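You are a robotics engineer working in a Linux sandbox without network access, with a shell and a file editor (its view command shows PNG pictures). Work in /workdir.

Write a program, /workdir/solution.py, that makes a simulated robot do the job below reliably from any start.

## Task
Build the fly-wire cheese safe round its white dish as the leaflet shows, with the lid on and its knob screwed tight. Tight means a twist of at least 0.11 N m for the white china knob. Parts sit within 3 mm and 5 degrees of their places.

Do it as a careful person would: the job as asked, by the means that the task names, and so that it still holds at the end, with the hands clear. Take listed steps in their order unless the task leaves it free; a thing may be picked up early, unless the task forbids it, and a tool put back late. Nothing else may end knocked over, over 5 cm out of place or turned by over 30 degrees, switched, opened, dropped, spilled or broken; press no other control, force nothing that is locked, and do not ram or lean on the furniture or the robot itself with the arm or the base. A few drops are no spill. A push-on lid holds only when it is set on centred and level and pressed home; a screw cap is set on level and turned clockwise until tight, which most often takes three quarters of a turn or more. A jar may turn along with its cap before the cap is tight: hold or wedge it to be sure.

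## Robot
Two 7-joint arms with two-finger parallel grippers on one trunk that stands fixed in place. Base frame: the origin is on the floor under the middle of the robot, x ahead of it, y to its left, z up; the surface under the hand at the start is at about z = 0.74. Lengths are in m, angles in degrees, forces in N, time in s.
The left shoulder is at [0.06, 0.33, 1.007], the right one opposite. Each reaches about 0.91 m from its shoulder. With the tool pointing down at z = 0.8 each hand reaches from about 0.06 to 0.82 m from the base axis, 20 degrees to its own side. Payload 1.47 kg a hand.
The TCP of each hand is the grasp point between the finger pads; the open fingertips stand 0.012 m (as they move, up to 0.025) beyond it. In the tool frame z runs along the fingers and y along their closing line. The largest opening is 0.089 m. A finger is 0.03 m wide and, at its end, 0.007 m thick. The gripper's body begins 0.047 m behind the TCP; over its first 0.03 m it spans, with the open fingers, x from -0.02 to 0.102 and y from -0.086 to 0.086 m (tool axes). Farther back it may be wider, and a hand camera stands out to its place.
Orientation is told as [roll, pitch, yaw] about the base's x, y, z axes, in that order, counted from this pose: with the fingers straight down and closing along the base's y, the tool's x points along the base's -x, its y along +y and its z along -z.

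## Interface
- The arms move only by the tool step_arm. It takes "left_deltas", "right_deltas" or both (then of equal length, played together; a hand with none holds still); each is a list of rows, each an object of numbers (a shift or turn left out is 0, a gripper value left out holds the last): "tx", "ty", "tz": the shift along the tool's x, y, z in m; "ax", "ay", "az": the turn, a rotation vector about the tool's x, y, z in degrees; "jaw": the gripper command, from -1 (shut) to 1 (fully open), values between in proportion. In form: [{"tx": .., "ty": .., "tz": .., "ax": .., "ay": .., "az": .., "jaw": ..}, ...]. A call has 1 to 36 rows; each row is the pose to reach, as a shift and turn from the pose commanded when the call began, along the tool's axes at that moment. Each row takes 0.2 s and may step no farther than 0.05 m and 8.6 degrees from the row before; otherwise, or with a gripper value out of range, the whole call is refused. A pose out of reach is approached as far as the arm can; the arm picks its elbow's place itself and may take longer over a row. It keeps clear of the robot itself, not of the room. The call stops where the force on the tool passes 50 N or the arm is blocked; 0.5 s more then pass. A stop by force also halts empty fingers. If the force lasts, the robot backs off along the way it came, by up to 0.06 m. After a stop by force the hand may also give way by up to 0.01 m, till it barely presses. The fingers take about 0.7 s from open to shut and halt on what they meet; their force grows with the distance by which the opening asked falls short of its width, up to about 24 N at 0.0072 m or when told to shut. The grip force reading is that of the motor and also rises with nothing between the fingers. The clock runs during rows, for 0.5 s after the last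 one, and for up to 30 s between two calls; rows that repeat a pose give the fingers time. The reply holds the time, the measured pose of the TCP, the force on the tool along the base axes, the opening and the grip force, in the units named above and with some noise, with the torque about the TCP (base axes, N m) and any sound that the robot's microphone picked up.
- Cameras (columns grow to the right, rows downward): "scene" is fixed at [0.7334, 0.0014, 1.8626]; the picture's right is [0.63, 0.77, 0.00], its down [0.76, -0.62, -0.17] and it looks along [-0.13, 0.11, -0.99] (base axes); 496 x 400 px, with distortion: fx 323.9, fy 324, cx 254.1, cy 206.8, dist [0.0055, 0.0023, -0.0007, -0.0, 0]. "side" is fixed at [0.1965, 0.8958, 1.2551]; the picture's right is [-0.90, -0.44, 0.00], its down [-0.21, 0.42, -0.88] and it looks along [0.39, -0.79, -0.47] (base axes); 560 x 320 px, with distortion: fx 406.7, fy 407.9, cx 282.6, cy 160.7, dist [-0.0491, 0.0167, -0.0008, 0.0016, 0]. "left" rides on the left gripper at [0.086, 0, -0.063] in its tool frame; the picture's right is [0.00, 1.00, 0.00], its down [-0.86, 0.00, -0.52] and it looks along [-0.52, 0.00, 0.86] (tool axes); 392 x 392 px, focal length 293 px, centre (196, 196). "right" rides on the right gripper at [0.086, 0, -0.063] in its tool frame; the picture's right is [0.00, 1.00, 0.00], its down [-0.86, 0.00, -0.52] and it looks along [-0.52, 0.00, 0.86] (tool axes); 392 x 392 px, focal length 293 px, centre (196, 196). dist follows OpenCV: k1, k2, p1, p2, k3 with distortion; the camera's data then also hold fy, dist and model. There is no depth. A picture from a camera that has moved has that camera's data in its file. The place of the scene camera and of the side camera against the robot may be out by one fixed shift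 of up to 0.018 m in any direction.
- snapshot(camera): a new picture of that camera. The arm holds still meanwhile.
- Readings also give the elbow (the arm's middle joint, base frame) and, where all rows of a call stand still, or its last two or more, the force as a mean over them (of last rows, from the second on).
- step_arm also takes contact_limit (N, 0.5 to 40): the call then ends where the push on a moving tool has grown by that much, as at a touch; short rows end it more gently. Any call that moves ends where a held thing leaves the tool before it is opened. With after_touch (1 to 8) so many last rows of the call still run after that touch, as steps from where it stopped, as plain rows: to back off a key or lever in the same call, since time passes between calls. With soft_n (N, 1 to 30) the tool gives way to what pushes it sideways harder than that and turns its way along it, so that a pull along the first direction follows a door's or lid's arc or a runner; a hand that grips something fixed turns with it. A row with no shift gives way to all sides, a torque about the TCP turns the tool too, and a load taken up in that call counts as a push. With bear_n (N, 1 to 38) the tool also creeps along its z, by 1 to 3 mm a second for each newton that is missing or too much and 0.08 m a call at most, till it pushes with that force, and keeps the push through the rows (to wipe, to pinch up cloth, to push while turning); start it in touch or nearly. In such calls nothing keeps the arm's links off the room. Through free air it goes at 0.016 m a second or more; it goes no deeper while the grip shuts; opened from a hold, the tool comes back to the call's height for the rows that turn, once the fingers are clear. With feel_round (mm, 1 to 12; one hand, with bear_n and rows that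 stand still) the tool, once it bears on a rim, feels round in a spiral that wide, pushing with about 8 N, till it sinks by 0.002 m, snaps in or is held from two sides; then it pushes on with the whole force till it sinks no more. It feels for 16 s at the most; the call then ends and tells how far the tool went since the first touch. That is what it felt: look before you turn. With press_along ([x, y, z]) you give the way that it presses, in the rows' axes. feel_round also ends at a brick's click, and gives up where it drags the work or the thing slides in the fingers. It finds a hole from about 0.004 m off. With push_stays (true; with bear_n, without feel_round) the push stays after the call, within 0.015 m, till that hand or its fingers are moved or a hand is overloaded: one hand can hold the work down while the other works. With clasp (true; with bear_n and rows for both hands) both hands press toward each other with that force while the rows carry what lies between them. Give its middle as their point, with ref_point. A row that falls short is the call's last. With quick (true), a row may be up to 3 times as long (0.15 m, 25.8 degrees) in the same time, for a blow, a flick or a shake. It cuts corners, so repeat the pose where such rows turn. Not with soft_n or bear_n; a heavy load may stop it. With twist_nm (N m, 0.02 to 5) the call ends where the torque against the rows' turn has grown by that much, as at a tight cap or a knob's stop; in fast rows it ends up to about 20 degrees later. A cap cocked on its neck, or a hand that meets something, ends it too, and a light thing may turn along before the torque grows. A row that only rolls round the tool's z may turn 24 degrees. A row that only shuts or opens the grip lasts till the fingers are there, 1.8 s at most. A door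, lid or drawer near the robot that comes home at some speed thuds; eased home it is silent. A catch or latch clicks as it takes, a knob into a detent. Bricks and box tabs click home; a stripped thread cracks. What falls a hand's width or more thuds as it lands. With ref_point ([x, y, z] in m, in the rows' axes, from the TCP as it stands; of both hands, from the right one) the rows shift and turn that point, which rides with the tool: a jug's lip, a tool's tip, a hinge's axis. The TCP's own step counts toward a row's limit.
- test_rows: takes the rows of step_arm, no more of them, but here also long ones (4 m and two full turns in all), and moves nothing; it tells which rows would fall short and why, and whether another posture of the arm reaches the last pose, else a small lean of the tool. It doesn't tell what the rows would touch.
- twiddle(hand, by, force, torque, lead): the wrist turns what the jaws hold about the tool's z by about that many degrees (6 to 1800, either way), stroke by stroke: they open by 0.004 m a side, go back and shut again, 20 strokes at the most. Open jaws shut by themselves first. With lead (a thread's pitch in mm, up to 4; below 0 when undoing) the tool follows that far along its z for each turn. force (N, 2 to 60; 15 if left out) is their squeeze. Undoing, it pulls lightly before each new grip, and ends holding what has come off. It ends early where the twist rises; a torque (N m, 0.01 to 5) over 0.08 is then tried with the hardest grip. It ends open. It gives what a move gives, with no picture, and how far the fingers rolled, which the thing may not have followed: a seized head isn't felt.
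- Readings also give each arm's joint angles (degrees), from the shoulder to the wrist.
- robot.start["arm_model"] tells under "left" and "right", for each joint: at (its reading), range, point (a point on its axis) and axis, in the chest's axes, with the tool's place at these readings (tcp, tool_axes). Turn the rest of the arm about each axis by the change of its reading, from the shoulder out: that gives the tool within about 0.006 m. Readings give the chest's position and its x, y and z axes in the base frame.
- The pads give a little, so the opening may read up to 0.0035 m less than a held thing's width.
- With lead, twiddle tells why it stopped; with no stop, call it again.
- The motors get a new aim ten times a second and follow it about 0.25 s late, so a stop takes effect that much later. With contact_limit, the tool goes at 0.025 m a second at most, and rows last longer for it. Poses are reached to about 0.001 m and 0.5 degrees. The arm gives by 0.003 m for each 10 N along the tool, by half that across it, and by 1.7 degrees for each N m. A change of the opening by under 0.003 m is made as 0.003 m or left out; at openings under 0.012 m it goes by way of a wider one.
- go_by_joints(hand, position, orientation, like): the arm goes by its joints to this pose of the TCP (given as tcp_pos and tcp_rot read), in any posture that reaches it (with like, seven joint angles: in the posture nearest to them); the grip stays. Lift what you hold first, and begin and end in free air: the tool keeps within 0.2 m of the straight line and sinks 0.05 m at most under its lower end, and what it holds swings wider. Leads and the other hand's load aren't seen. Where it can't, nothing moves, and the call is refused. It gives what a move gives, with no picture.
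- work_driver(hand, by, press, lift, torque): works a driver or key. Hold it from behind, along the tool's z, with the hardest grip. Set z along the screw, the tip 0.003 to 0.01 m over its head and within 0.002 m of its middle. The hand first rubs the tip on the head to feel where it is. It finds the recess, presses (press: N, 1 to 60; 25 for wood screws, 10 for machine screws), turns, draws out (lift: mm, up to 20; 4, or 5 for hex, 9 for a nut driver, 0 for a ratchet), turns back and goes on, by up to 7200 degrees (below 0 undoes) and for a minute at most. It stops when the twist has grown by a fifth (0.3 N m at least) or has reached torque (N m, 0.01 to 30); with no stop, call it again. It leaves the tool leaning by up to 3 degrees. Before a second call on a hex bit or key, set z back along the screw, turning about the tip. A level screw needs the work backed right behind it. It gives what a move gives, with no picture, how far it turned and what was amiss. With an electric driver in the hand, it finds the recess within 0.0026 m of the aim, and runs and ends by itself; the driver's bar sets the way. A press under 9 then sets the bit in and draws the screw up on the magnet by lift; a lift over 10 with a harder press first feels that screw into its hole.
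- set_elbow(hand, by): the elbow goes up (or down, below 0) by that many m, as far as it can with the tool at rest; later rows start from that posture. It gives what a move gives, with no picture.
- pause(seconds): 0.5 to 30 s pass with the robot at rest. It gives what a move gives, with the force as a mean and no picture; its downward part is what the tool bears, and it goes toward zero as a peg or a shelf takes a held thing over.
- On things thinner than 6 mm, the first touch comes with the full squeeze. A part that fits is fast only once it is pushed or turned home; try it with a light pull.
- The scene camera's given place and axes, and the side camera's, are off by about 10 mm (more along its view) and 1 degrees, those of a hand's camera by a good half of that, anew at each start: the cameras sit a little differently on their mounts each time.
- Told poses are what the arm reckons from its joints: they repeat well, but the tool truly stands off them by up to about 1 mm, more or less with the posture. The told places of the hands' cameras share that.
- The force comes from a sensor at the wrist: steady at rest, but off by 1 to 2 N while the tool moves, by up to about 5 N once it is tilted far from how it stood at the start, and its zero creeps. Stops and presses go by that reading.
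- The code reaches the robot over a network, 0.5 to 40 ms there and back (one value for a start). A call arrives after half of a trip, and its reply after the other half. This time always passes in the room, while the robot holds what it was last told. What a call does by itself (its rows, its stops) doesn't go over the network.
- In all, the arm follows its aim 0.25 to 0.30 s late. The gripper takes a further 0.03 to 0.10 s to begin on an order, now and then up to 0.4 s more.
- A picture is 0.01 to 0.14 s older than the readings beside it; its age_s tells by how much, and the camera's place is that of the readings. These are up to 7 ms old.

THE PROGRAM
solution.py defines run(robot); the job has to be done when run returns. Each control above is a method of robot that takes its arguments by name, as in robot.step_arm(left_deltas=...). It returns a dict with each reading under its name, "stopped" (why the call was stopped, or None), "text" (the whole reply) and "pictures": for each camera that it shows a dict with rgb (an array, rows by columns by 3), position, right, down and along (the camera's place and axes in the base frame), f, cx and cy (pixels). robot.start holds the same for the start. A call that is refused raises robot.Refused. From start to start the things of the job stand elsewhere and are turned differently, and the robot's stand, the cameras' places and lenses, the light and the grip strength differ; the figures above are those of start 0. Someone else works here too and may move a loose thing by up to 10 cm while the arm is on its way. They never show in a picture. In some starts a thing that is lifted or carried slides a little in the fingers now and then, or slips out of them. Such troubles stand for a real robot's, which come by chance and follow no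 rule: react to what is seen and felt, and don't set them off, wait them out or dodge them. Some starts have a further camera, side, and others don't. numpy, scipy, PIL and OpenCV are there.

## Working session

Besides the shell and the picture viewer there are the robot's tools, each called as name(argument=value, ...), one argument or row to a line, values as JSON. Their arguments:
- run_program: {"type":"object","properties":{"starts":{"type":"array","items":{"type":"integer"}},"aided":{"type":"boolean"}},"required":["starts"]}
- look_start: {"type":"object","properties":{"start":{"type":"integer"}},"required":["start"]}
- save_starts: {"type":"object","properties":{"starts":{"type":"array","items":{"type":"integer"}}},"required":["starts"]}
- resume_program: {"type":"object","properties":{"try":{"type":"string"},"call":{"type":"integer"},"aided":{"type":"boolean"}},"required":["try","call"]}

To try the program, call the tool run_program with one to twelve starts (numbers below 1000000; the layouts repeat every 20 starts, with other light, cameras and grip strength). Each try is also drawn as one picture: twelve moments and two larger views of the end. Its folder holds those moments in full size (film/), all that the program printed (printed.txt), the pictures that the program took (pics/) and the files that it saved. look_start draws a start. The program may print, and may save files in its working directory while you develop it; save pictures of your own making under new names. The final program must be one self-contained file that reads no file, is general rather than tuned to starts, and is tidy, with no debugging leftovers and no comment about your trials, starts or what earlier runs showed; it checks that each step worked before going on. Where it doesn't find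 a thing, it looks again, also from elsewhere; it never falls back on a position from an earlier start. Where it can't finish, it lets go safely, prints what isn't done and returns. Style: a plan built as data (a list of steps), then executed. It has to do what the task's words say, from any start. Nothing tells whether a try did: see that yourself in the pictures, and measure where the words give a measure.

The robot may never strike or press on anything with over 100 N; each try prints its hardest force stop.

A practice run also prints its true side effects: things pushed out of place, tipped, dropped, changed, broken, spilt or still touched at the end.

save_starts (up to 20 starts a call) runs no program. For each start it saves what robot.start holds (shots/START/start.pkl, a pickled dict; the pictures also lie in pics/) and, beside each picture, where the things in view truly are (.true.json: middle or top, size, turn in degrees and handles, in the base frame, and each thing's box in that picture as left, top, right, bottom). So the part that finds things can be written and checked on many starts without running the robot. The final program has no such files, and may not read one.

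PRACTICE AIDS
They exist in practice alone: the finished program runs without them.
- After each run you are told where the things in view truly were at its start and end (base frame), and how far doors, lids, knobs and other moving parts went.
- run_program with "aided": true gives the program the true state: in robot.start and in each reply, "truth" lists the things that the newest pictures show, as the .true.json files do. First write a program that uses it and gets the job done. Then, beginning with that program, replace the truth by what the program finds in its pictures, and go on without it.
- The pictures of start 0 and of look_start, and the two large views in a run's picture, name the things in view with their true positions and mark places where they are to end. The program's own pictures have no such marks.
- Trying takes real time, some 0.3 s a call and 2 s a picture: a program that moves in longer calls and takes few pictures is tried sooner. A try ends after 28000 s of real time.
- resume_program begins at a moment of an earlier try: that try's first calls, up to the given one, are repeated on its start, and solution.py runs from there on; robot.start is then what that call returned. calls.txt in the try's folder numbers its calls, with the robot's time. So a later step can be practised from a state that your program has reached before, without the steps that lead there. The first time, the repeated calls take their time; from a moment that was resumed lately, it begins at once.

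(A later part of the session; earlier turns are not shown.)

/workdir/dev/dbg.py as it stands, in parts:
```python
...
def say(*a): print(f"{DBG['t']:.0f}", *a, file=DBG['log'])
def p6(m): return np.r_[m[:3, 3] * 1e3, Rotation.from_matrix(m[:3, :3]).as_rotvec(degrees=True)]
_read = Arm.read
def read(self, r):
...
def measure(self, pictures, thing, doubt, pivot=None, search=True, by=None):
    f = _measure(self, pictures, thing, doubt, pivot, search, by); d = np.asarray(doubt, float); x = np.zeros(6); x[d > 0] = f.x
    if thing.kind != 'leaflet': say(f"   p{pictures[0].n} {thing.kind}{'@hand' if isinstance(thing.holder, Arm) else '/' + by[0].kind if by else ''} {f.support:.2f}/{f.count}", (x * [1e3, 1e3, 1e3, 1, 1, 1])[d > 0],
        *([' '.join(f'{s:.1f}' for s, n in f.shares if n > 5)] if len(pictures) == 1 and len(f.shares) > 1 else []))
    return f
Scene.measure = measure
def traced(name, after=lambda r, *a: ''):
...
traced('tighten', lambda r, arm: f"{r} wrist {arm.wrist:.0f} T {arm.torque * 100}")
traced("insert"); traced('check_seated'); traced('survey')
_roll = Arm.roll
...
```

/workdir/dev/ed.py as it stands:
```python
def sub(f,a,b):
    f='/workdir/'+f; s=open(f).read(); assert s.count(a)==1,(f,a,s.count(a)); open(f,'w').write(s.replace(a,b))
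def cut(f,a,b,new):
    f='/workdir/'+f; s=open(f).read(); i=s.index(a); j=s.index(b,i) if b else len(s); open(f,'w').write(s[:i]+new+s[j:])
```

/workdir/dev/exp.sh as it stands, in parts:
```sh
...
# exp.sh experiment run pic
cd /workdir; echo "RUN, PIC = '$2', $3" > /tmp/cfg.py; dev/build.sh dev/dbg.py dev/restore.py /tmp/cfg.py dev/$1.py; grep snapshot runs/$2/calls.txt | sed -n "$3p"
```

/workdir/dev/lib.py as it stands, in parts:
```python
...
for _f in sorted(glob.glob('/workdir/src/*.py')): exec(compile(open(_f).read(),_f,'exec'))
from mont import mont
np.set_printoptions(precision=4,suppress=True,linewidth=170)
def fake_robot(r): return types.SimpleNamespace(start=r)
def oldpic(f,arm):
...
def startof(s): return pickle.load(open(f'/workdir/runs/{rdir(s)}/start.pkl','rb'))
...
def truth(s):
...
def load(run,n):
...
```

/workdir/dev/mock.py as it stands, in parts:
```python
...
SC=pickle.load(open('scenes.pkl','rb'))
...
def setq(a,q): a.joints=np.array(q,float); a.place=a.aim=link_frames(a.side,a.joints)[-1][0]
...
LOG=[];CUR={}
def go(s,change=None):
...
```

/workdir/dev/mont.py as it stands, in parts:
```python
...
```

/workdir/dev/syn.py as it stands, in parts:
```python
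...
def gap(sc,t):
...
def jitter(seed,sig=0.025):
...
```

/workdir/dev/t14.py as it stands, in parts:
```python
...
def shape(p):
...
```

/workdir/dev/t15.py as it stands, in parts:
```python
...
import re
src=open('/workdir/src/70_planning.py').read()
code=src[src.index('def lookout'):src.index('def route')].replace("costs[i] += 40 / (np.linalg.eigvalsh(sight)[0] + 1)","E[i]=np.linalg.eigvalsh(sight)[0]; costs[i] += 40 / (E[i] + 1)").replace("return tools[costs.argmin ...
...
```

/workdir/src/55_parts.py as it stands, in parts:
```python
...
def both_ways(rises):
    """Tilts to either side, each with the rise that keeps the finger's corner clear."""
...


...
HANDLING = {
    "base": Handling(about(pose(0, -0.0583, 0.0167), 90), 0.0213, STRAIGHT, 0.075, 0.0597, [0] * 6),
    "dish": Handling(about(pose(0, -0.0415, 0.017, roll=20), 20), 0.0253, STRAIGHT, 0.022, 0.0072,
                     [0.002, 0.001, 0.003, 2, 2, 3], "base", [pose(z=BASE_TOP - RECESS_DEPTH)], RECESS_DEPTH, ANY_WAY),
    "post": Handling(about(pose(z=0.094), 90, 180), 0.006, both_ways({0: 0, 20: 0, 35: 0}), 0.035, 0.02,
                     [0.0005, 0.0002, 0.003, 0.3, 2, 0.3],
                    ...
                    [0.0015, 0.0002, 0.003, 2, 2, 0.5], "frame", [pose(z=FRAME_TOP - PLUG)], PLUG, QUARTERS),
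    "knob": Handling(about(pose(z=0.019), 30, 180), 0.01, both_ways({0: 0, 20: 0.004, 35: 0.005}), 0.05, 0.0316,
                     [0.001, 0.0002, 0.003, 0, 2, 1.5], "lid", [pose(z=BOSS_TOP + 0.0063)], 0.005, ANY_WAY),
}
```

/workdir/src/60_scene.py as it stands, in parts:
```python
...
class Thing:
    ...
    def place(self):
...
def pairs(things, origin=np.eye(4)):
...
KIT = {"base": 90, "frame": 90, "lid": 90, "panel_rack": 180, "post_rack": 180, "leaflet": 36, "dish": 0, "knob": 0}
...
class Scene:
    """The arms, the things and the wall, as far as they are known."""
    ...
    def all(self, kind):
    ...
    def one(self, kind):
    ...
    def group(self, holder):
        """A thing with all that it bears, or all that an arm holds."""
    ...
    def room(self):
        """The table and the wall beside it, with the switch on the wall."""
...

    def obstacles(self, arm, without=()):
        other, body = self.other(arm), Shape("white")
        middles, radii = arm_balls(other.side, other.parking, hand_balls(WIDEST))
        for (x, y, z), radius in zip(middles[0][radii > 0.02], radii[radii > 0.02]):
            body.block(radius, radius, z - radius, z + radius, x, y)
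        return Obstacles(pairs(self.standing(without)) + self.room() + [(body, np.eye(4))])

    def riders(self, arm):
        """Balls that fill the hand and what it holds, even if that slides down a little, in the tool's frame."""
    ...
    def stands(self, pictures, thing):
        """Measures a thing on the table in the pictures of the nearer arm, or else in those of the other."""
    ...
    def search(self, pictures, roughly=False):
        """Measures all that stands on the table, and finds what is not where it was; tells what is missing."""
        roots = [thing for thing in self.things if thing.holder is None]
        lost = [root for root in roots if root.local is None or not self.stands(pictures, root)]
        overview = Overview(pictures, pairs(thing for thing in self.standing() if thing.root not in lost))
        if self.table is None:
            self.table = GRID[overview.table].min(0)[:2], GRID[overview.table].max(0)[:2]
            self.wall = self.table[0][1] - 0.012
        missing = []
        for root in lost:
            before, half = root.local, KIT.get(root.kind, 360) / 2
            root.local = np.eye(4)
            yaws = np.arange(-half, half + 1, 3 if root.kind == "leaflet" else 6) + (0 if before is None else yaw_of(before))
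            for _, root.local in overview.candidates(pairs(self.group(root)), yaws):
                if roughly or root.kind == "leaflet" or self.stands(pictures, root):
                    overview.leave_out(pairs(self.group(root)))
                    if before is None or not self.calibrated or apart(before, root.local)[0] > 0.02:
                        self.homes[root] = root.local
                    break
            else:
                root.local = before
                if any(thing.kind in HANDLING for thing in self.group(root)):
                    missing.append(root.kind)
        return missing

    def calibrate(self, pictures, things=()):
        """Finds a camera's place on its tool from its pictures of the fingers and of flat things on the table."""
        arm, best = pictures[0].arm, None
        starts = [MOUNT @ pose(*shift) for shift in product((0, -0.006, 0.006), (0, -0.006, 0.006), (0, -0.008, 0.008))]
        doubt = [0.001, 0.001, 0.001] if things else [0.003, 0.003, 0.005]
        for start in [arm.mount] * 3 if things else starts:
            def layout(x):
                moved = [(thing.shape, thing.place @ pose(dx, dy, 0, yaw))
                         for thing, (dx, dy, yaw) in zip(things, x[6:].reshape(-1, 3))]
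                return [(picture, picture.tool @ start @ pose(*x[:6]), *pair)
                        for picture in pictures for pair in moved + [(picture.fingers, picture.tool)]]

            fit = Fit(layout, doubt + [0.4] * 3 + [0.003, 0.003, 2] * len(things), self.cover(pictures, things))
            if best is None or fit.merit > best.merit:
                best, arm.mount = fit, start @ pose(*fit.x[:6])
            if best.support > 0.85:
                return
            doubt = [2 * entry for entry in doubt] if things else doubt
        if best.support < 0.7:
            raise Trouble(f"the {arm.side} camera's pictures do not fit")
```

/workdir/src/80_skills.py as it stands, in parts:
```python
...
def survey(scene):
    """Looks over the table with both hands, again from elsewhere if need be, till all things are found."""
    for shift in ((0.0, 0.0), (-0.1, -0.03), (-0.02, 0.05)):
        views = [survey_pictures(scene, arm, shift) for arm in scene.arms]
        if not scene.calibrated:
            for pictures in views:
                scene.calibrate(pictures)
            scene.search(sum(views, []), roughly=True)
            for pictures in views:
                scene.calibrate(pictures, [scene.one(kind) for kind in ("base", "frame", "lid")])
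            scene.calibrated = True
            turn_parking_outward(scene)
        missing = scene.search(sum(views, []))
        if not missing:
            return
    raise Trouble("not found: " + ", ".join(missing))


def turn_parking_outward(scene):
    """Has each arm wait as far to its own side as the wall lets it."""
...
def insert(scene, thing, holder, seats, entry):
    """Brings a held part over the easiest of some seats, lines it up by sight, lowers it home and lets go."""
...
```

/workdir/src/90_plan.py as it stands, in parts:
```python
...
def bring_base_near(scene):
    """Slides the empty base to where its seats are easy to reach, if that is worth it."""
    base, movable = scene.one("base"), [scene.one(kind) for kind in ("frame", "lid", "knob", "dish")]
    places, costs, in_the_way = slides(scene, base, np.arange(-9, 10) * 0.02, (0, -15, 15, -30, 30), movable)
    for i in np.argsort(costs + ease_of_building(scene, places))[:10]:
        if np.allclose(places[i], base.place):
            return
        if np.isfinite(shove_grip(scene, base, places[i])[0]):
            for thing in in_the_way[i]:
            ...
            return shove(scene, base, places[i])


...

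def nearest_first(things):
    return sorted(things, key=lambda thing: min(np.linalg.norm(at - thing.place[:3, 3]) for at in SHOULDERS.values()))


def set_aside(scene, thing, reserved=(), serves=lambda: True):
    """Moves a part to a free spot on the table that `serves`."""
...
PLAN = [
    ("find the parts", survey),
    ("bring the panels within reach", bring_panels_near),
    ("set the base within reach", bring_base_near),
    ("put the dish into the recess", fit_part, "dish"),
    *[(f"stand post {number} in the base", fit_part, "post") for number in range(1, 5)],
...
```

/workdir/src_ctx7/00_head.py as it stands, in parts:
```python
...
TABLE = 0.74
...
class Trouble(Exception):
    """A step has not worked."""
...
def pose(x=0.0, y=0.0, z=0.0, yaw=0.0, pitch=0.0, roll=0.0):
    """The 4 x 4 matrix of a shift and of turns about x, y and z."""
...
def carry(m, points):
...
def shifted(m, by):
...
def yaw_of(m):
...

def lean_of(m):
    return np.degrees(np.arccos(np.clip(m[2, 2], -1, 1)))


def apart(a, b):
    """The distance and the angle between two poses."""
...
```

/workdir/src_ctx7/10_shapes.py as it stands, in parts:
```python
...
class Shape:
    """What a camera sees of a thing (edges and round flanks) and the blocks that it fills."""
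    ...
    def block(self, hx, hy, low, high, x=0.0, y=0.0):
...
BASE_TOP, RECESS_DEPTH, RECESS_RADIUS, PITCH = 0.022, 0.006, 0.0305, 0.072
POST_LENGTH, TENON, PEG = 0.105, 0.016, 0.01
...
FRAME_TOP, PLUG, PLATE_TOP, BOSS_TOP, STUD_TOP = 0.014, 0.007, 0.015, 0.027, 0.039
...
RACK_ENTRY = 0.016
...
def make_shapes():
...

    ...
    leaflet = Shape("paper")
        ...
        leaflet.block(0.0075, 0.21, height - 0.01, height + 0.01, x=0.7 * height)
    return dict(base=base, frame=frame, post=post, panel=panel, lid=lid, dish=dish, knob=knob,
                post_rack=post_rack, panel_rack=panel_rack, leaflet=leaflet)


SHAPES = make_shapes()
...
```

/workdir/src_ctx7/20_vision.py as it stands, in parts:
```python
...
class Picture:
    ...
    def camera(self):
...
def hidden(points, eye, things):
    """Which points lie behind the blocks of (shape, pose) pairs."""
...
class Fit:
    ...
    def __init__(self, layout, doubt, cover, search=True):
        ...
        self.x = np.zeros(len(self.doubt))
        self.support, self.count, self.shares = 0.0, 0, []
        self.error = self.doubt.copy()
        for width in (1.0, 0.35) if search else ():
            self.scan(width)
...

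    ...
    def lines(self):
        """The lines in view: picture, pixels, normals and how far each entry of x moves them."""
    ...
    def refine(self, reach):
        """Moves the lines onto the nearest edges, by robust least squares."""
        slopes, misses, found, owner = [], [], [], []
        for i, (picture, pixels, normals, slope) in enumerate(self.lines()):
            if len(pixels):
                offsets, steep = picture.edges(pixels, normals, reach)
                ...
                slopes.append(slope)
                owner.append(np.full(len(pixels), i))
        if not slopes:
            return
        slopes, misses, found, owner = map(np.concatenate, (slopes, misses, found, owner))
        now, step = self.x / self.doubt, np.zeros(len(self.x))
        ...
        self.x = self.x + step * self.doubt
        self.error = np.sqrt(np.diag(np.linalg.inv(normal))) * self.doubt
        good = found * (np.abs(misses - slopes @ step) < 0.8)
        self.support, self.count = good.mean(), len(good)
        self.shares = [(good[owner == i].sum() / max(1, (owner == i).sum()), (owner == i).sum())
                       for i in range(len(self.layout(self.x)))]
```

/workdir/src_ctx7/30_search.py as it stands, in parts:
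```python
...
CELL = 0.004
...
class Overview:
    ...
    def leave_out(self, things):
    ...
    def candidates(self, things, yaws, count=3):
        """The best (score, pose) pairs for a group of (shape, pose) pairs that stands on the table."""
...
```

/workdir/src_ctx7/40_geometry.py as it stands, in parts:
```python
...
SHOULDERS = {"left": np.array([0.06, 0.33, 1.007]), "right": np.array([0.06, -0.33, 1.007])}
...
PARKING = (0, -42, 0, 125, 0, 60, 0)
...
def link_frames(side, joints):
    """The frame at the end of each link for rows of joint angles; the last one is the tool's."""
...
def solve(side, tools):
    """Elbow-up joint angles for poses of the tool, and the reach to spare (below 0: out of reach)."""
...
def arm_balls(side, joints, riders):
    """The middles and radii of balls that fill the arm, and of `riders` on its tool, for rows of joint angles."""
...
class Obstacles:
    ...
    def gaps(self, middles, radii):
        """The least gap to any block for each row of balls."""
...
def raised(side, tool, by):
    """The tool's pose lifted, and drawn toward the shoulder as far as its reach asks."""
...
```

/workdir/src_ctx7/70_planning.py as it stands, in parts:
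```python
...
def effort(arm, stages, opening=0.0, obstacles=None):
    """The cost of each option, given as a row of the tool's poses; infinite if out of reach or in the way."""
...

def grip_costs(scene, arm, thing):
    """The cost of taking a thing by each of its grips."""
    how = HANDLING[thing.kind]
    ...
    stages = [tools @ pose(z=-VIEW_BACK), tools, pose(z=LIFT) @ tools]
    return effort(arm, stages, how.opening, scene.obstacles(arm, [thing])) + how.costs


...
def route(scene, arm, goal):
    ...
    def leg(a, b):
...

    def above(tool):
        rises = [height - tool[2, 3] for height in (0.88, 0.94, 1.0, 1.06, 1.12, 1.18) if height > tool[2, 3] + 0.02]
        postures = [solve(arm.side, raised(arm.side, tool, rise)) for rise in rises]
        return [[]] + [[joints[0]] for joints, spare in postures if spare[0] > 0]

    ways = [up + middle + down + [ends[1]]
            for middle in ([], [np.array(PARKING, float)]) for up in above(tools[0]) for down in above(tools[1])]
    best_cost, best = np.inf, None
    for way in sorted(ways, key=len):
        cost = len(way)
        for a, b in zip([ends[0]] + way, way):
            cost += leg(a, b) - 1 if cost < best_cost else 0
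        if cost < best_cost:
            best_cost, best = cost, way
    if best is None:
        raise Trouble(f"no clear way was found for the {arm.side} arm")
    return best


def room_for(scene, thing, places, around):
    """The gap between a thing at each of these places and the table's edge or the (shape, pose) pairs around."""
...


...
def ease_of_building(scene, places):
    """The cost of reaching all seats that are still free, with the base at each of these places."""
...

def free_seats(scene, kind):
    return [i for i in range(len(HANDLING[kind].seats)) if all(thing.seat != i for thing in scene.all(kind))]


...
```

```bash
cd /workdir; python3 - <<'E'
import sys; sys.path.insert(0,'dev')
from ed import *
sub('src/10_shapes.py','''    return dict(base=base, frame=frame, post=post, panel=panel, lid=lid, dish=dish, knob=knob,
''','''    safe = Shape("green").block(0.082, 0.082, 0, BASE_TOP + POST_LENGTH + FRAME_TOP)
    return dict(base=base, frame=frame, post=post, panel=panel, lid=lid, dish=dish, knob=knob, safe=safe,
''')
sub('src/60_scene.py','''    def obstacles(self, arm, without=()):
''','''    def obstacles(self, arm, without=(), more=()):
''')
sub('src/60_scene.py','''self.room() + [(body, np.eye(4))])''','''self.room() + [(body, np.eye(4)), *more])''')
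sub('src/70_planning.py','''def grip_costs(scene, arm, thing):
    """The cost of taking a thing by each of its grips."""''','''def grip_costs(scene, arm, thing, gone=(), more=()):
    """The cost of taking a thing by each of its grips, with some things gone and some more in the way."""''')
sub('src/70_planning.py','''    return effort(arm, stages, how.opening, scene.obstacles(arm, [thing])) + how.costs
''','''    return effort(arm, stages, how.opening, scene.obstacles(arm, [thing, *gone], more)) + how.costs
''')
sub('src/70_planning.py','''def free_seats(scene, kind):''','''def ease_of_fetching(scene, place, gone):
    """The cost of taking each part in its turn, past the safe as it will stand at this place."""
    total, gone, safe = 0.0, [scene.one("base"), scene.one("dish"), *gone], [(SHAPES["safe"], place)]
    for kind in ("post", "panel", "frame", "lid", "knob"):
        for thing in nearest_first([thing for thing in scene.all(kind) if thing not in gone]):
            total += min(12, *(grip_costs(scene, arm, thing, gone, safe).min() for arm in scene.arms))
            gone.append(thing)
    return total


def nearest_first(things):
    return sorted(things, key=lambda thing: min(np.linalg.norm(at - thing.place[:3, 3]) for at in SHOULDERS.values()))


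def free_seats(scene, kind):''')
sub('src/90_plan.py','''def nearest_first(things):
    return sorted(things, key=lambda thing: min(np.linalg.norm(at - thing.place[:3, 3]) for at in SHOULDERS.values()))


''','')
sub('src/90_plan.py','''    for i in np.argsort(costs + ease_of_building(scene, places))[:10]:
''','''    costs += ease_of_building(scene, places)
    for i in sorted(np.argsort(costs)[:25], key=lambda i: costs[i] + ease_of_fetching(scene, places[i], in_the_way[i])):
''')
E
cd dev; export OMP_NUM_THREADS=1; (python3 mock.py 0 1 2 3 4 5 6 7 8 9 > /tmp/m1.txt 2>&1 &  python3 mock.py 10 11 12 13 14 15 16 17 18 19 > /tmp/m2.txt 2>&1; wait); cat /tmp/m1.txt /tmp/m2.txt | sed -E 's/diL.*poL?R?[0-9.]+(\/[0-9]+)? pa/.. pa/'
```

```text
0 park-5 .. paL1.5 paL0.6 paL0.6 paL0.6/15 frR1.7 liR0.8/20 knR1.1 knL0.0 gap 6 n56 17s
1 park-10 [-8,-2,0] baL0.0 .. paR1.1/15 paL0.8/8 paL0.6 paL0.1/8 frR1.7 liR0.6/20 knR1.1 knL0.0 gap 6 n56 16s
2 park-20 .. paL0.6 paL0.6 paL0.5 paL0.0 frL1.6 liR0.0 knR1.6 knL0.0 gap 6 n56 16s
3 park-20 [-4,1,-8] paL0.6 [2,0,15] baL0.0 .. paL0.6 paL0.6 paL0.6 paL0.1/8 frR1.6 liR0.0 knR1.2 knR0.0 gap 6 n56 20s
4 park-30 .. paR0.6 paL0.6 paL0.6 paL0.0 frR2.2 liR0.0 knR1.2 knL0.0 gap 6 n54 18s
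5 park-20 [-4,1,22] paL0.6 .. paL0.6 paL0.6 paL0.5 paL0.4/15 frR1.6 liR0.6/20 knR2.7/20 knR1.1 knL0.0 gap 6 n58 19s
6 park-20 .. paL1.2/15 paL0.8/8 paL0.6 paL0.0 frR1.7 liR0.2 knR1.1 knL0.0 gap 6 n53 17s
7 park-20 [-6,0,0] baL0.0 .. paR1.7/15 paL1.2/15 paL0.7 paL0.1/8 frR1.6 liR0.6/20 knR1.1 knR0.0 gap 6 n59 15s
8 park-30 [2,0,-15] baL0.0 .. paL1.1/15 paL1.0/15 paL0.7/8 paL0.2/8 frR1.6 liR0.0 knR5.1/20 knR1.1 knL0.0 gap 6 n63 16s
9 park-30 [-4,1,0] paL0.6 [-12,2,0] baR0.0 .. paL0.8/8 paL0.7/8 paL0.6 paL0.0 frR1.6 liR0.0 knR1.1 knR0.0 gap 6 n57 19s
10 park-20 [-4,1,0] paL1.5 .. paL0.9/8 paL0.7/8 paL0.5 paL0.1/8 frR1.7 liR0.0 knR2.9/20 knR1.1 knL0.0 gap 6 n59 19s
11 park-10 [-3,3,-22] paL0.6 knR2.5 [-6,2,0] baL0.0 .. paL0.7/8 paL0.5 paL0.7/8 paL0.9/15 frL1.6 liR0.6/20 knR1.3 knL0.0 gap 6 n61 19s
12 park-30 frR3.0 [-16,2,0] baR0.0 .. paL1.0/15 paL0.8/8 paL0.6 paL0.4/15 frR1.7 liR0.1 knR1.1 knL0.0 gap 6 n61 21s
13 park-20 [-4,1,15] paL0.6 [-12,-2,0] baL0.0 .. paL1.2/15 paL0.8/8 paL0.7/8 paL0.4/15 frR1.6 liR0.0 knR1.3 knL0.0 gap 6 n59 19s
14 park-5 [-4,2,8] paL0.6 .. paL0.8/8 paL0.7 paL0.6 paL0.1/8 frL1.6 liR0.1 knR1.1 knL0.0 gap 4 n55 19s
15 park-5 [-2,-1,22] paL0.6 [-12,-2,0] baL0.0 .. paL0.7/8 paL0.7/8 paL0.7/8 paL0.4/15 frL1.6 liR0.0 knR1.3 knL0.0 gap 6 n56 18s
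16 park-20 [-2,1,8] paL0.7 .. paR1.0/15 paL1.1/15 paL0.6 paL0.4/15 frR1.6 liR0.6/20 knR1.2 knR0.0 gap 6 n57 19s
17 park-30 [-18,0,0] baR0.1 .. paR0.7/8 paL1.0/15 paL0.6 paL0.6/15 frR1.6 liR0.7/20 knR1.1 knR0.0 gap 6 n55 15s
18 park-10 [-4,1,0] paL0.6 [-8,-2,0] baL0.0 .. paL1.0/15 paL0.8/8 paL0.6 <gap 4 at 28 [0.7  0.25 0.88]->[0.58 0.04 0.99]> paL0.1/8 frR1.6 liR0.6/20 knR2.7/20 knR1.2 knL0.0 gap 4 n59 20s
19 park-5 .. paL0.6 paL0.6 paL0.6 paL1.1 frL1.6 liL0.0 knR2.7/20 knR1.1 knL0.0 gap 5 n55 16s
```

```bash
cd /workdir/dev; cat > mv.py <<'E'
"""A loose thing is moved by 5-10 cm just before its step."""
from syn import *
import copy,io,contextlib
def snapshot(sc): return [(t,t.holder,t.local,t.seat) for t in sc.things],[(a,a.joints.copy(),a.opening) for a in sc.arms]
def restore(sn):
    for t,h,l,s in sn[0]: t.holder,t.local,t.seat=h,l,s
    for a,q,o in sn[1]: setq(a,q); a.opening=o
N=int(sys.argv[1])
for s in map(int,sys.argv[2:]):
    r=fake_robot(startof(s)); r.Refused=Refused; sc=Scene(r); CUR.update(scene=sc,gap=1,n=0,T=truth(s),turn=0)
    for k,p in SC[s]['places'].items(): sc.one(k).local=p; sc.homes[sc.one(k)]=p
    sc.table,sc.wall=SC[s]['table'],SC[s]['wall']; turn_parking_outward(sc)
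    for a in sc.arms: setq(a,a.parking)
    rng=np.random.default_rng(s); out=[]
    for title,action,*args in PLAN[1:-2]:
        if args and args[0] in('dish','frame','lid','knob'):
            sn=snapshot(sc); t=sc.one(args[0])
            for k in range(N):
                for _ in range(200):
                    a=rng.uniform(0,6.283); d=rng.uniform(.05,.1); restore(sn); t.local=shifted(t.local,(d*np.cos(a),d*np.sin(a),0))
                    if gap(sc,t)>0.012: break
                else: continue
                at=t.local[:2,3]; reach=min(np.linalg.norm(at-x[:2]) for x in SHOULDERS.values()); g=gap(sc,t); LOG.clear()
                try: action(sc,*args)
                except Trouble as e: out.append(f"\n   {t.kind} at {at.round(2)} r{reach:.2f} gap{g*1e3:.0f} {LOG} {str(e)[:32]}")
            restore(sn)
        action(sc,*args)
    print(s,*out,flush=True)
E
export OMP_NUM_THREADS=1; (timeout 570 python3 mv.py 5 0 1 2 3 4 5 6 7 8 9 > /tmp/m1.txt 2>&1 &  timeout 570 python3 mv.py 5 10 11 12 13 14 15 16 17 18 19 > /tmp/m2.txt 2>&1; wait); cat /tmp/m1.txt /tmp/m2.txt
```

```text
0
1
2
3
4
5
6
7
8 
   knob at [ 0.93 -0.32] r0.87 gap54 [] no free spot was found for the k 
   knob at [ 0.89 -0.25] r0.83 gap20 [] no free spot was found for the k 
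   knob at [ 0.9  -0.35] r0.84 gap87 [] no free spot was found for the k 
   knob at [ 0.93 -0.34] r0.87 gap56 [] no free spot was found for the k
9
10 
   knob at [ 0.88 -0.29] r0.82 gap13 [] no free spot was found for the k
11
12
13
14
15
16
17
18
19
```

```bash
cd /workdir; python3 - <<'E'
import sys; sys.path.insert(0,'dev')
from ed import *
sub('src/55_parts.py','''0.01, both_ways({0: 0, 20: 0.004, 35: 0.005}), 0.05, 0.0316,
                     [0.001''','''0.01, both_ways({0: 0, 20: 0.004, 35: 0.005, 50: 0.006}),
                     0.05, 0.0316, [0.001''')
E
cd dev; export OMP_NUM_THREADS=1; (timeout 570 python3 mv.py 5 8 > /tmp/m1.txt 2>&1 &  timeout 570 python3 mv.py 5 10 > /tmp/m2.txt 2>&1; wait); cat /tmp/m1.txt /tmp/m2.txt;  (timeout 480 python3 syn.py 100 122 > /tmp/s1.txt 2>&1 &  timeout 480 python3 syn.py 31,51,71,91,111,131,151,171,191,211,35,55,75,95,33,53,73,93,38,58,78,98 > /tmp/s2.txt 2>&1; wait); cat /tmp/s1.txt /tmp/s2.txt | wc -l;  cat /tmp/s1.txt /tmp/s2.txt | grep -E "FAIL|UNREACH|JUMP|Error"
```

```text
8 
   knob at [ 0.93 -0.32] r0.87 gap54 [] no free spot was found for the k 
   knob at [ 0.89 -0.25] r0.83 gap20 [] no free spot was found for the k 
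   knob at [ 0.93 -0.34] r0.87 gap56 [] no free spot was found for the k
10 
   knob at [ 0.88 -0.29] r0.82 gap13 [] no free spot was found for the k
44
104:4 park-30 diL1.9 poR0.6 poR0.0 poL0.3 poR0.2 paL0.6 paL0.6 paL0.6 paL0.0 frR2.2 liR0.2 FAIL put the lid on: no clear way was found for the right arm gap 6 n47 18s
```

```bash
cd /workdir/dev; cat > t22.py <<'E'
from syn import *
import lib
_route=lib.route
def route(scene,arm,goal):
    try: return _route(scene,arm,goal)
    except Trouble:
        ends=np.array([arm.joints,goal]); ob,ri=scene.obstacles(arm),scene.riders(arm)
        print(ends, link_frames(arm.side,ends)[-1][:,:3,3], ob.gaps(*arm_balls(arm.side,ends,ri)), scene.wall)
        tools=link_frames(arm.side,ends)[-1]
        for t in tools:
            for h in (0.88,.94,1,1.06,1.12):
                if h>t[2,3]+.02:
                    q,sp=solve(arm.side,raised(arm.side,t,h-t[2,3])); print(h,q,sp,ob.gaps(*arm_balls(arm.side,q,ri)))
        for t in scene.things[:8]: print(t.kind,t.place[:3,3],yaw_of(t.place))
        raise
lib.route=route
go(4,jitter(104))
E
python3 t22.py
```

```text
[[ -8.896   36.3129   0.      91.4554   0.      52.2317 -32.788 ]
 [ 26.8692 -28.5803  -0.     142.8142   0.      65.7662 -31.5353]] [[ 0.6627 -0.4243  0.8165]
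 [ 0.3509 -0.1826  0.9725]] [0.0133 0.04  ] -0.6479999999999999
0.88 [[ -8.896   31.5553   0.      88.1149  -0.      60.3298 -32.788 ]] [0.1015] [-0.0036]
0.94 [[ -8.896   28.6898   0.      82.5471  -0.      68.7631 -32.788 ]] [0.0853] [0.0125]
1 [[ -8.896   27.7549   0.      74.1533  -0.      78.0918 -32.788 ]] [0.0633] [0.04]
1.06 [[ -8.896   29.5345   0.      61.5585  -0.      88.907  -32.788 ]] [0.0363] [0.0708]
1.12 [[ -8.896   35.2642   0.      42.0042  -0.     102.7317 -32.788 ]] [0.0089] [0.1081]
1 [[ 26.8692 -29.5262  -0.     138.9518  -0.      70.5744 -31.5353]] [0.3022] [0.0675]
1.06 [[ 26.8692 -29.8981  -0.     129.4117  -0.      80.4864 -31.5353]] [0.2583] [0.1275]
1.12 [[ 26.8692 -28.2693  -0.     118.3394  -0.      89.9299 -31.5353]] [0.2105] [0.1854]
base [ 0.3509 -0.1826  0.74  ] -31.595500539411464
frame [ 0.3509 -0.1826  0.867 ] 58.404499460588525
lid [ 0.6627 -0.4243  0.775 ] 23.89199025859958
panel_rack [0.4939 0.0588 0.74  ] -88.60505949606737
post_rack [0.3108 0.1106 0.74  ] 52.595937782417636
leaflet [ 0.642 -0.112  0.74 ] -6.000000000000001
dish [ 0.3509 -0.1826  0.756 ] -1.5955005394114639
knob [ 0.5304 -0.2431  0.74  ] -1.05145512577701
4 park-30 diL1.9 poR0.6 poR0.0 poL0.3 poR0.2 paL0.6 paL0.6 paL0.6 paL0.0 frR2.2 liR0.2 FAIL put the lid on: no clear way was found for the right arm gap 6 n47 18s
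```

```bash
cd /workdir; python3 - <<'E'
import sys; sys.path.insert(0,'dev')
from ed import *
cut('src/70_planning.py','''    def above(tool):
''','''def room_for(''','''    def above(tool):
        rises = [height - tool[2, 3] for height in (0.88, 0.94, 1.0, 1.06, 1.12, 1.18) if height > tool[2, 3] + 0.02]
        postures = [solve(arm.side, raised(arm.side, tool, rise)) for rise in rises]
        return [[]] + [[joints[0]] for joints, spare in postures if spare[0] > 0]

    best_cost, best = np.inf, None
    for aside in ((0, 0, 0), (-0.04, 0, 0), (0, 0.04, 0), (0, -0.04, 0), (0.04, 0, 0)):
        choices = product(([], [np.array(PARKING, float)]), *(above(shifted(tool, aside)) for tool in tools))
        for way in sorted((up + middle + down + [ends[1]] for middle, up, down in choices), key=len):
            cost = len(way)
            for a, b in zip([ends[0]] + way, way):
                cost += leg(a, b) - 1 if cost < best_cost else 0
            if cost < best_cost:
                best_cost, best = cost, way
        if best is not None:
            return best
    raise Trouble(f"no clear way was found for the {arm.side} arm")


''')
E
cd dev; python3 syn.py 104,; python3 t22.py
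```

```text
4 park-30 diL1.9 poR0.6 poR0.0 poL0.3 poR0.2 paL0.6 paL0.6 paL0.6 paL0.0 frR2.2 liR0.2 knR1.4 knL0.0 gap 6 n56 19sTraceback (most recent call last):
  File "/workdir/dev/syn.py", line 22, in <module>
    seeds=[int(a) for a in sys.argv[1].split(',')] if ',' in sys.argv[1] else range(int(sys.argv[1]),int(sys.argv[2]))
           ~~~^^^
ValueError: invalid literal for int() with base 10: ''
```

```bash
cd /workdir; python3 - <<'E'
import sys; sys.path.insert(0,'dev')
from ed import *
sub('src/00_head.py','''def lean_of(m):
    return np.degrees(np.arccos(np.clip(m[2, 2], -1, 1)))


''','')
sub('dev/lib.py','''from mont import mont
''','''from mont import mont
def lean_of(m): return np.degrees(np.arccos(np.clip(m[2, 2], -1, 1)))
''')
sub('dev/dbg.py','''def p6(m)''','''def lean_of(m): return np.degrees(np.arccos(np.clip(m[2, 2], -1, 1)))
def p6(m)''')
sub('dev/dbg.py',''',
        *([' '.join(f'{s:.1f}' for s, n in f.shares if n > 5)] if len(pictures) == 1 and len(f.shares) > 1 else []))''',''')''')
sub('dev/dbg.py','''traced("insert");''','''traced('measure_in_hand', lambda r, sc, p, t: f"{t.kind} {r} p{p.n} {p6(t.local)}")
traced("insert");''')
sub('src/20_vision.py','''        self.support, self.count, self.shares = 0.0, 0, []
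        self.error = self.doubt.copy()
''','''        self.support, self.count = 0.0, 0
''')
sub('src/20_vision.py','''        slopes, misses, found, owner = [], [], [], []
        for i, (picture, pixels, normals, slope) in enumerate(self.lines()):
''','''        slopes, misses, found = [], [], []
        for picture, pixels, normals, slope in self.lines():
''')
sub('src/20_vision.py','''                owner.append(np.full(len(pixels), i))
''','')
sub('src/20_vision.py','''        slopes, misses, found, owner = map(np.concatenate, (slopes, misses, found, owner))''','''        slopes, misses, found = map(np.concatenate, (slopes, misses, found))''')
sub('src/20_vision.py','''        self.error = np.sqrt(np.diag(np.linalg.inv(normal))) * self.doubt
''','')
cut('src/20_vision.py','''        self.shares = [''',None,'')
E
dev/build.sh; awk 'length>120{print FILENAME":"FNR": "length": "$0}' src/*.py; python3 -m pyflakes solution.py 2>&1 | head; python3 - <<'E'
import ast,re
s=open('/workdir/solution.py').read(); t=ast.parse(s)
names=set()
for n in ast.walk(t):
    if isinstance(n,(ast.FunctionDef,ast.ClassDef)): names.add(n.name)
    if isinstance(n,ast.Name) and isinstance(n.ctx,ast.Store): names.add(n.id)
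    if isinstance(n,ast.Attribute) and isinstance(n.ctx,ast.Store): names.add(n.attr)
    if isinstance(n,ast.arg): names.add(n.arg)
print([n for n in names if len(re.findall(r'\b'+n+r'\b',s))<2])
E
```

```text
1624 solution.py
src/20_vision.py:111: 129:                 shown = ~hidden(carry(place, points), camera[:3, 3], [t for t in things if not (shape.hollow and t[0] is shape)])
src/30_search.py:4: 122: GRID = np.stack(np.meshgrid(np.arange(0.15, 1.15, CELL), np.arange(-0.76, 0.76, CELL), TABLE, indexing="ij"), -1)[:, :, 0]
src/40_geometry.py:66: 125:         balls += [(x, sign * (half + 0.0035), tip - z, 0.0035) for x in (-0.0125, 0, 0.0125) for z in (0.0035, 0.013, 0.026)]
src/55_parts.py:51: 122:                      0.05, 0.0316, [0.001, 0.0002, 0.003, 0, 2, 1.5], "lid", [pose(z=BOSS_TOP + 0.0063)], 0.005, ANY_WAY),
src/60_scene.py:134: 125:             yaws = np.arange(-half, half + 1, 3 if root.kind == "leaflet" else 6) + (0 if before is None else yaw_of(before))
src/70_planning.py:173: 122:         return np.where((gaps > np.minimum(0.012, gaps[0] - 0.001)).all(0), np.maximum(0.04 - gaps[-1], 0) / 0.02, np.inf)
src/80_skills.py:293: 124:         insert(scene, thing, thing.rack, np.array([slot @ pose(yaw=yaw) for slot in slots for yaw in (0, 180)]), RACK_ENTRY)
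python3.13: No module named pyflakes
[]
```

```bash
cd /workdir; python3 - <<'E'
import sys; sys.path.insert(0,'dev')
from ed import *
sub('src/20_vision.py','''                shown = ~hidden(carry(place, points), camera[:3, 3], [t for t in things if not (shape.hollow and t[0] is shape)])
''','''                things = [(s, p) for s, p in things if not (shape.hollow and s is shape)]
                shown = ~hidden(carry(place, points), camera[:3, 3], things)
''')
sub('src/30_search.py','''GRID = np.stack(np.meshgrid(np.arange(0.15, 1.15, CELL), np.arange(-0.76, 0.76, CELL), TABLE, indexing="ij"), -1)[:, :, 0]
''','''GRID = np.array([[(x, y, TABLE) for y in np.arange(-0.76, 0.76, CELL)] for x in np.arange(0.15, 1.15, CELL)])
''')
sub('src/40_geometry.py','''        balls += [(x, sign * (half + 0.0035), tip - z, 0.0035) for x in (-0.0125, 0, 0.0125) for z in (0.0035, 0.013, 0.026)]
''','''        balls += [(x, sign * (half + 0.0035), tip - z, 0.0035)
                  for x in (-0.0125, 0, 0.0125) for z in (0.0035, 0.013, 0.026)]
''')
sub('src/55_parts.py','''2, 1.5], "lid", [pose''','''2, 1.5],
                     "lid", [pose''')
cut('src/60_scene.py','''        missing = []
        for root in lost:
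''','''    def calibrate(''','''        missing = []
        for root in lost:
            before, half = root.local, KIT.get(root.kind, 360) / 2
            root.local = np.eye(4)
            yaws = np.arange(-half, half + 1, 3 if root.kind == "leaflet" else 6)
            yaws += 0 if before is None else yaw_of(before)
            for _, root.local in overview.candidates(pairs(self.group(root)), yaws):
                if roughly or root.kind == "leaflet" or self.stands(pictures, root):
                    overview.leave_out(pairs(self.group(root)))
                    if before is not None and apart(before, root.local)[0] > 0.02:
                        self.homes[root] = root.local
                    break
            else:
                root.local = before
                if any(thing.kind in HANDLING for thing in self.group(root)):
                    missing.append(root.kind)
        return missing

''')
sub('src/80_skills.py','''        if not missing:
            return
    raise''','''        if not missing:
            scene.homes = {thing: thing.local for thing in scene.things if thing.holder is None} | scene.homes
            return
    raise''')
sub('src/70_planning.py','''        return np.where((gaps > np.minimum(0.012, gaps[0] - 0.001)).all(0), np.maximum(0.04 - gaps[-1], 0) / 0.02, np.inf)
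''','''        clear = (gaps > np.minimum(0.012, gaps[0] - 0.001)).all(0)
        return np.where(clear, np.maximum(0.04 - gaps[-1], 0) / 0.02, np.inf)
''')
sub('src/80_skills.py','''        insert(scene, thing, thing.rack, np.array([slot @ pose(yaw=yaw) for slot in slots for yaw in (0, 180)]), RACK_ENTRY)
''','''        seats = np.array([slot @ pose(yaw=yaw) for slot in slots for yaw in (0, 180)])
        insert(scene, thing, thing.rack, seats, RACK_ENTRY)
''')
E
dev/build.sh dev/dbg.py; awk 'length>120{print FILENAME":"FNR": "length}' src/*.py; cd dev; python3 - <<'E'
from lib import *
for d in sorted(glob.glob('/workdir/runs/02[014]_start*')):
    fs=sorted(glob.glob(d+'/p[0-9]*.pkl'))
    a,b=(pickle.load(open(f,'rb'))['things'] for f in (fs[6],fs[-1]))
    r=[apart(a[i][2],b[i][2]) for i in (3,4)]
    print(d[-2:],*[f'{x*1e3:.0f}/{y:.0f}' for x,y in r],end=' | ')
E
```

```text
1686 solution.py
54 26/8 0/0 | 55 26/14 0/0 | 56 11/14 0/0 | 57 0/0 0/0 | 58 36/8 0/0 | 59 1/0 0/0 | 60 0/0 0/0 | 61 0/0 0/0 | 62 1/0 1/0 | 63 36/0 0/0 | 64 0/0 0/0 | 65 38/21 0/0 | 66 0/0 1/0 | 67 1/0 0/0 | 69 0/0 0/0 | 71 40/21 0/0 | 76 1/0 0/0 | 80 0/0 0/0 | 68 0/0 0/0 | 70 8/6 1/0 | 72 0/0 0/0 | 73 37/14 1/0 | 74 23/7 0/0 | 75 27/14 0/0 | 86 0/0 1/0 | 87 1/0 0/0 | 91 37/21 0/0 | 96 21/7 0/0 | 
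```

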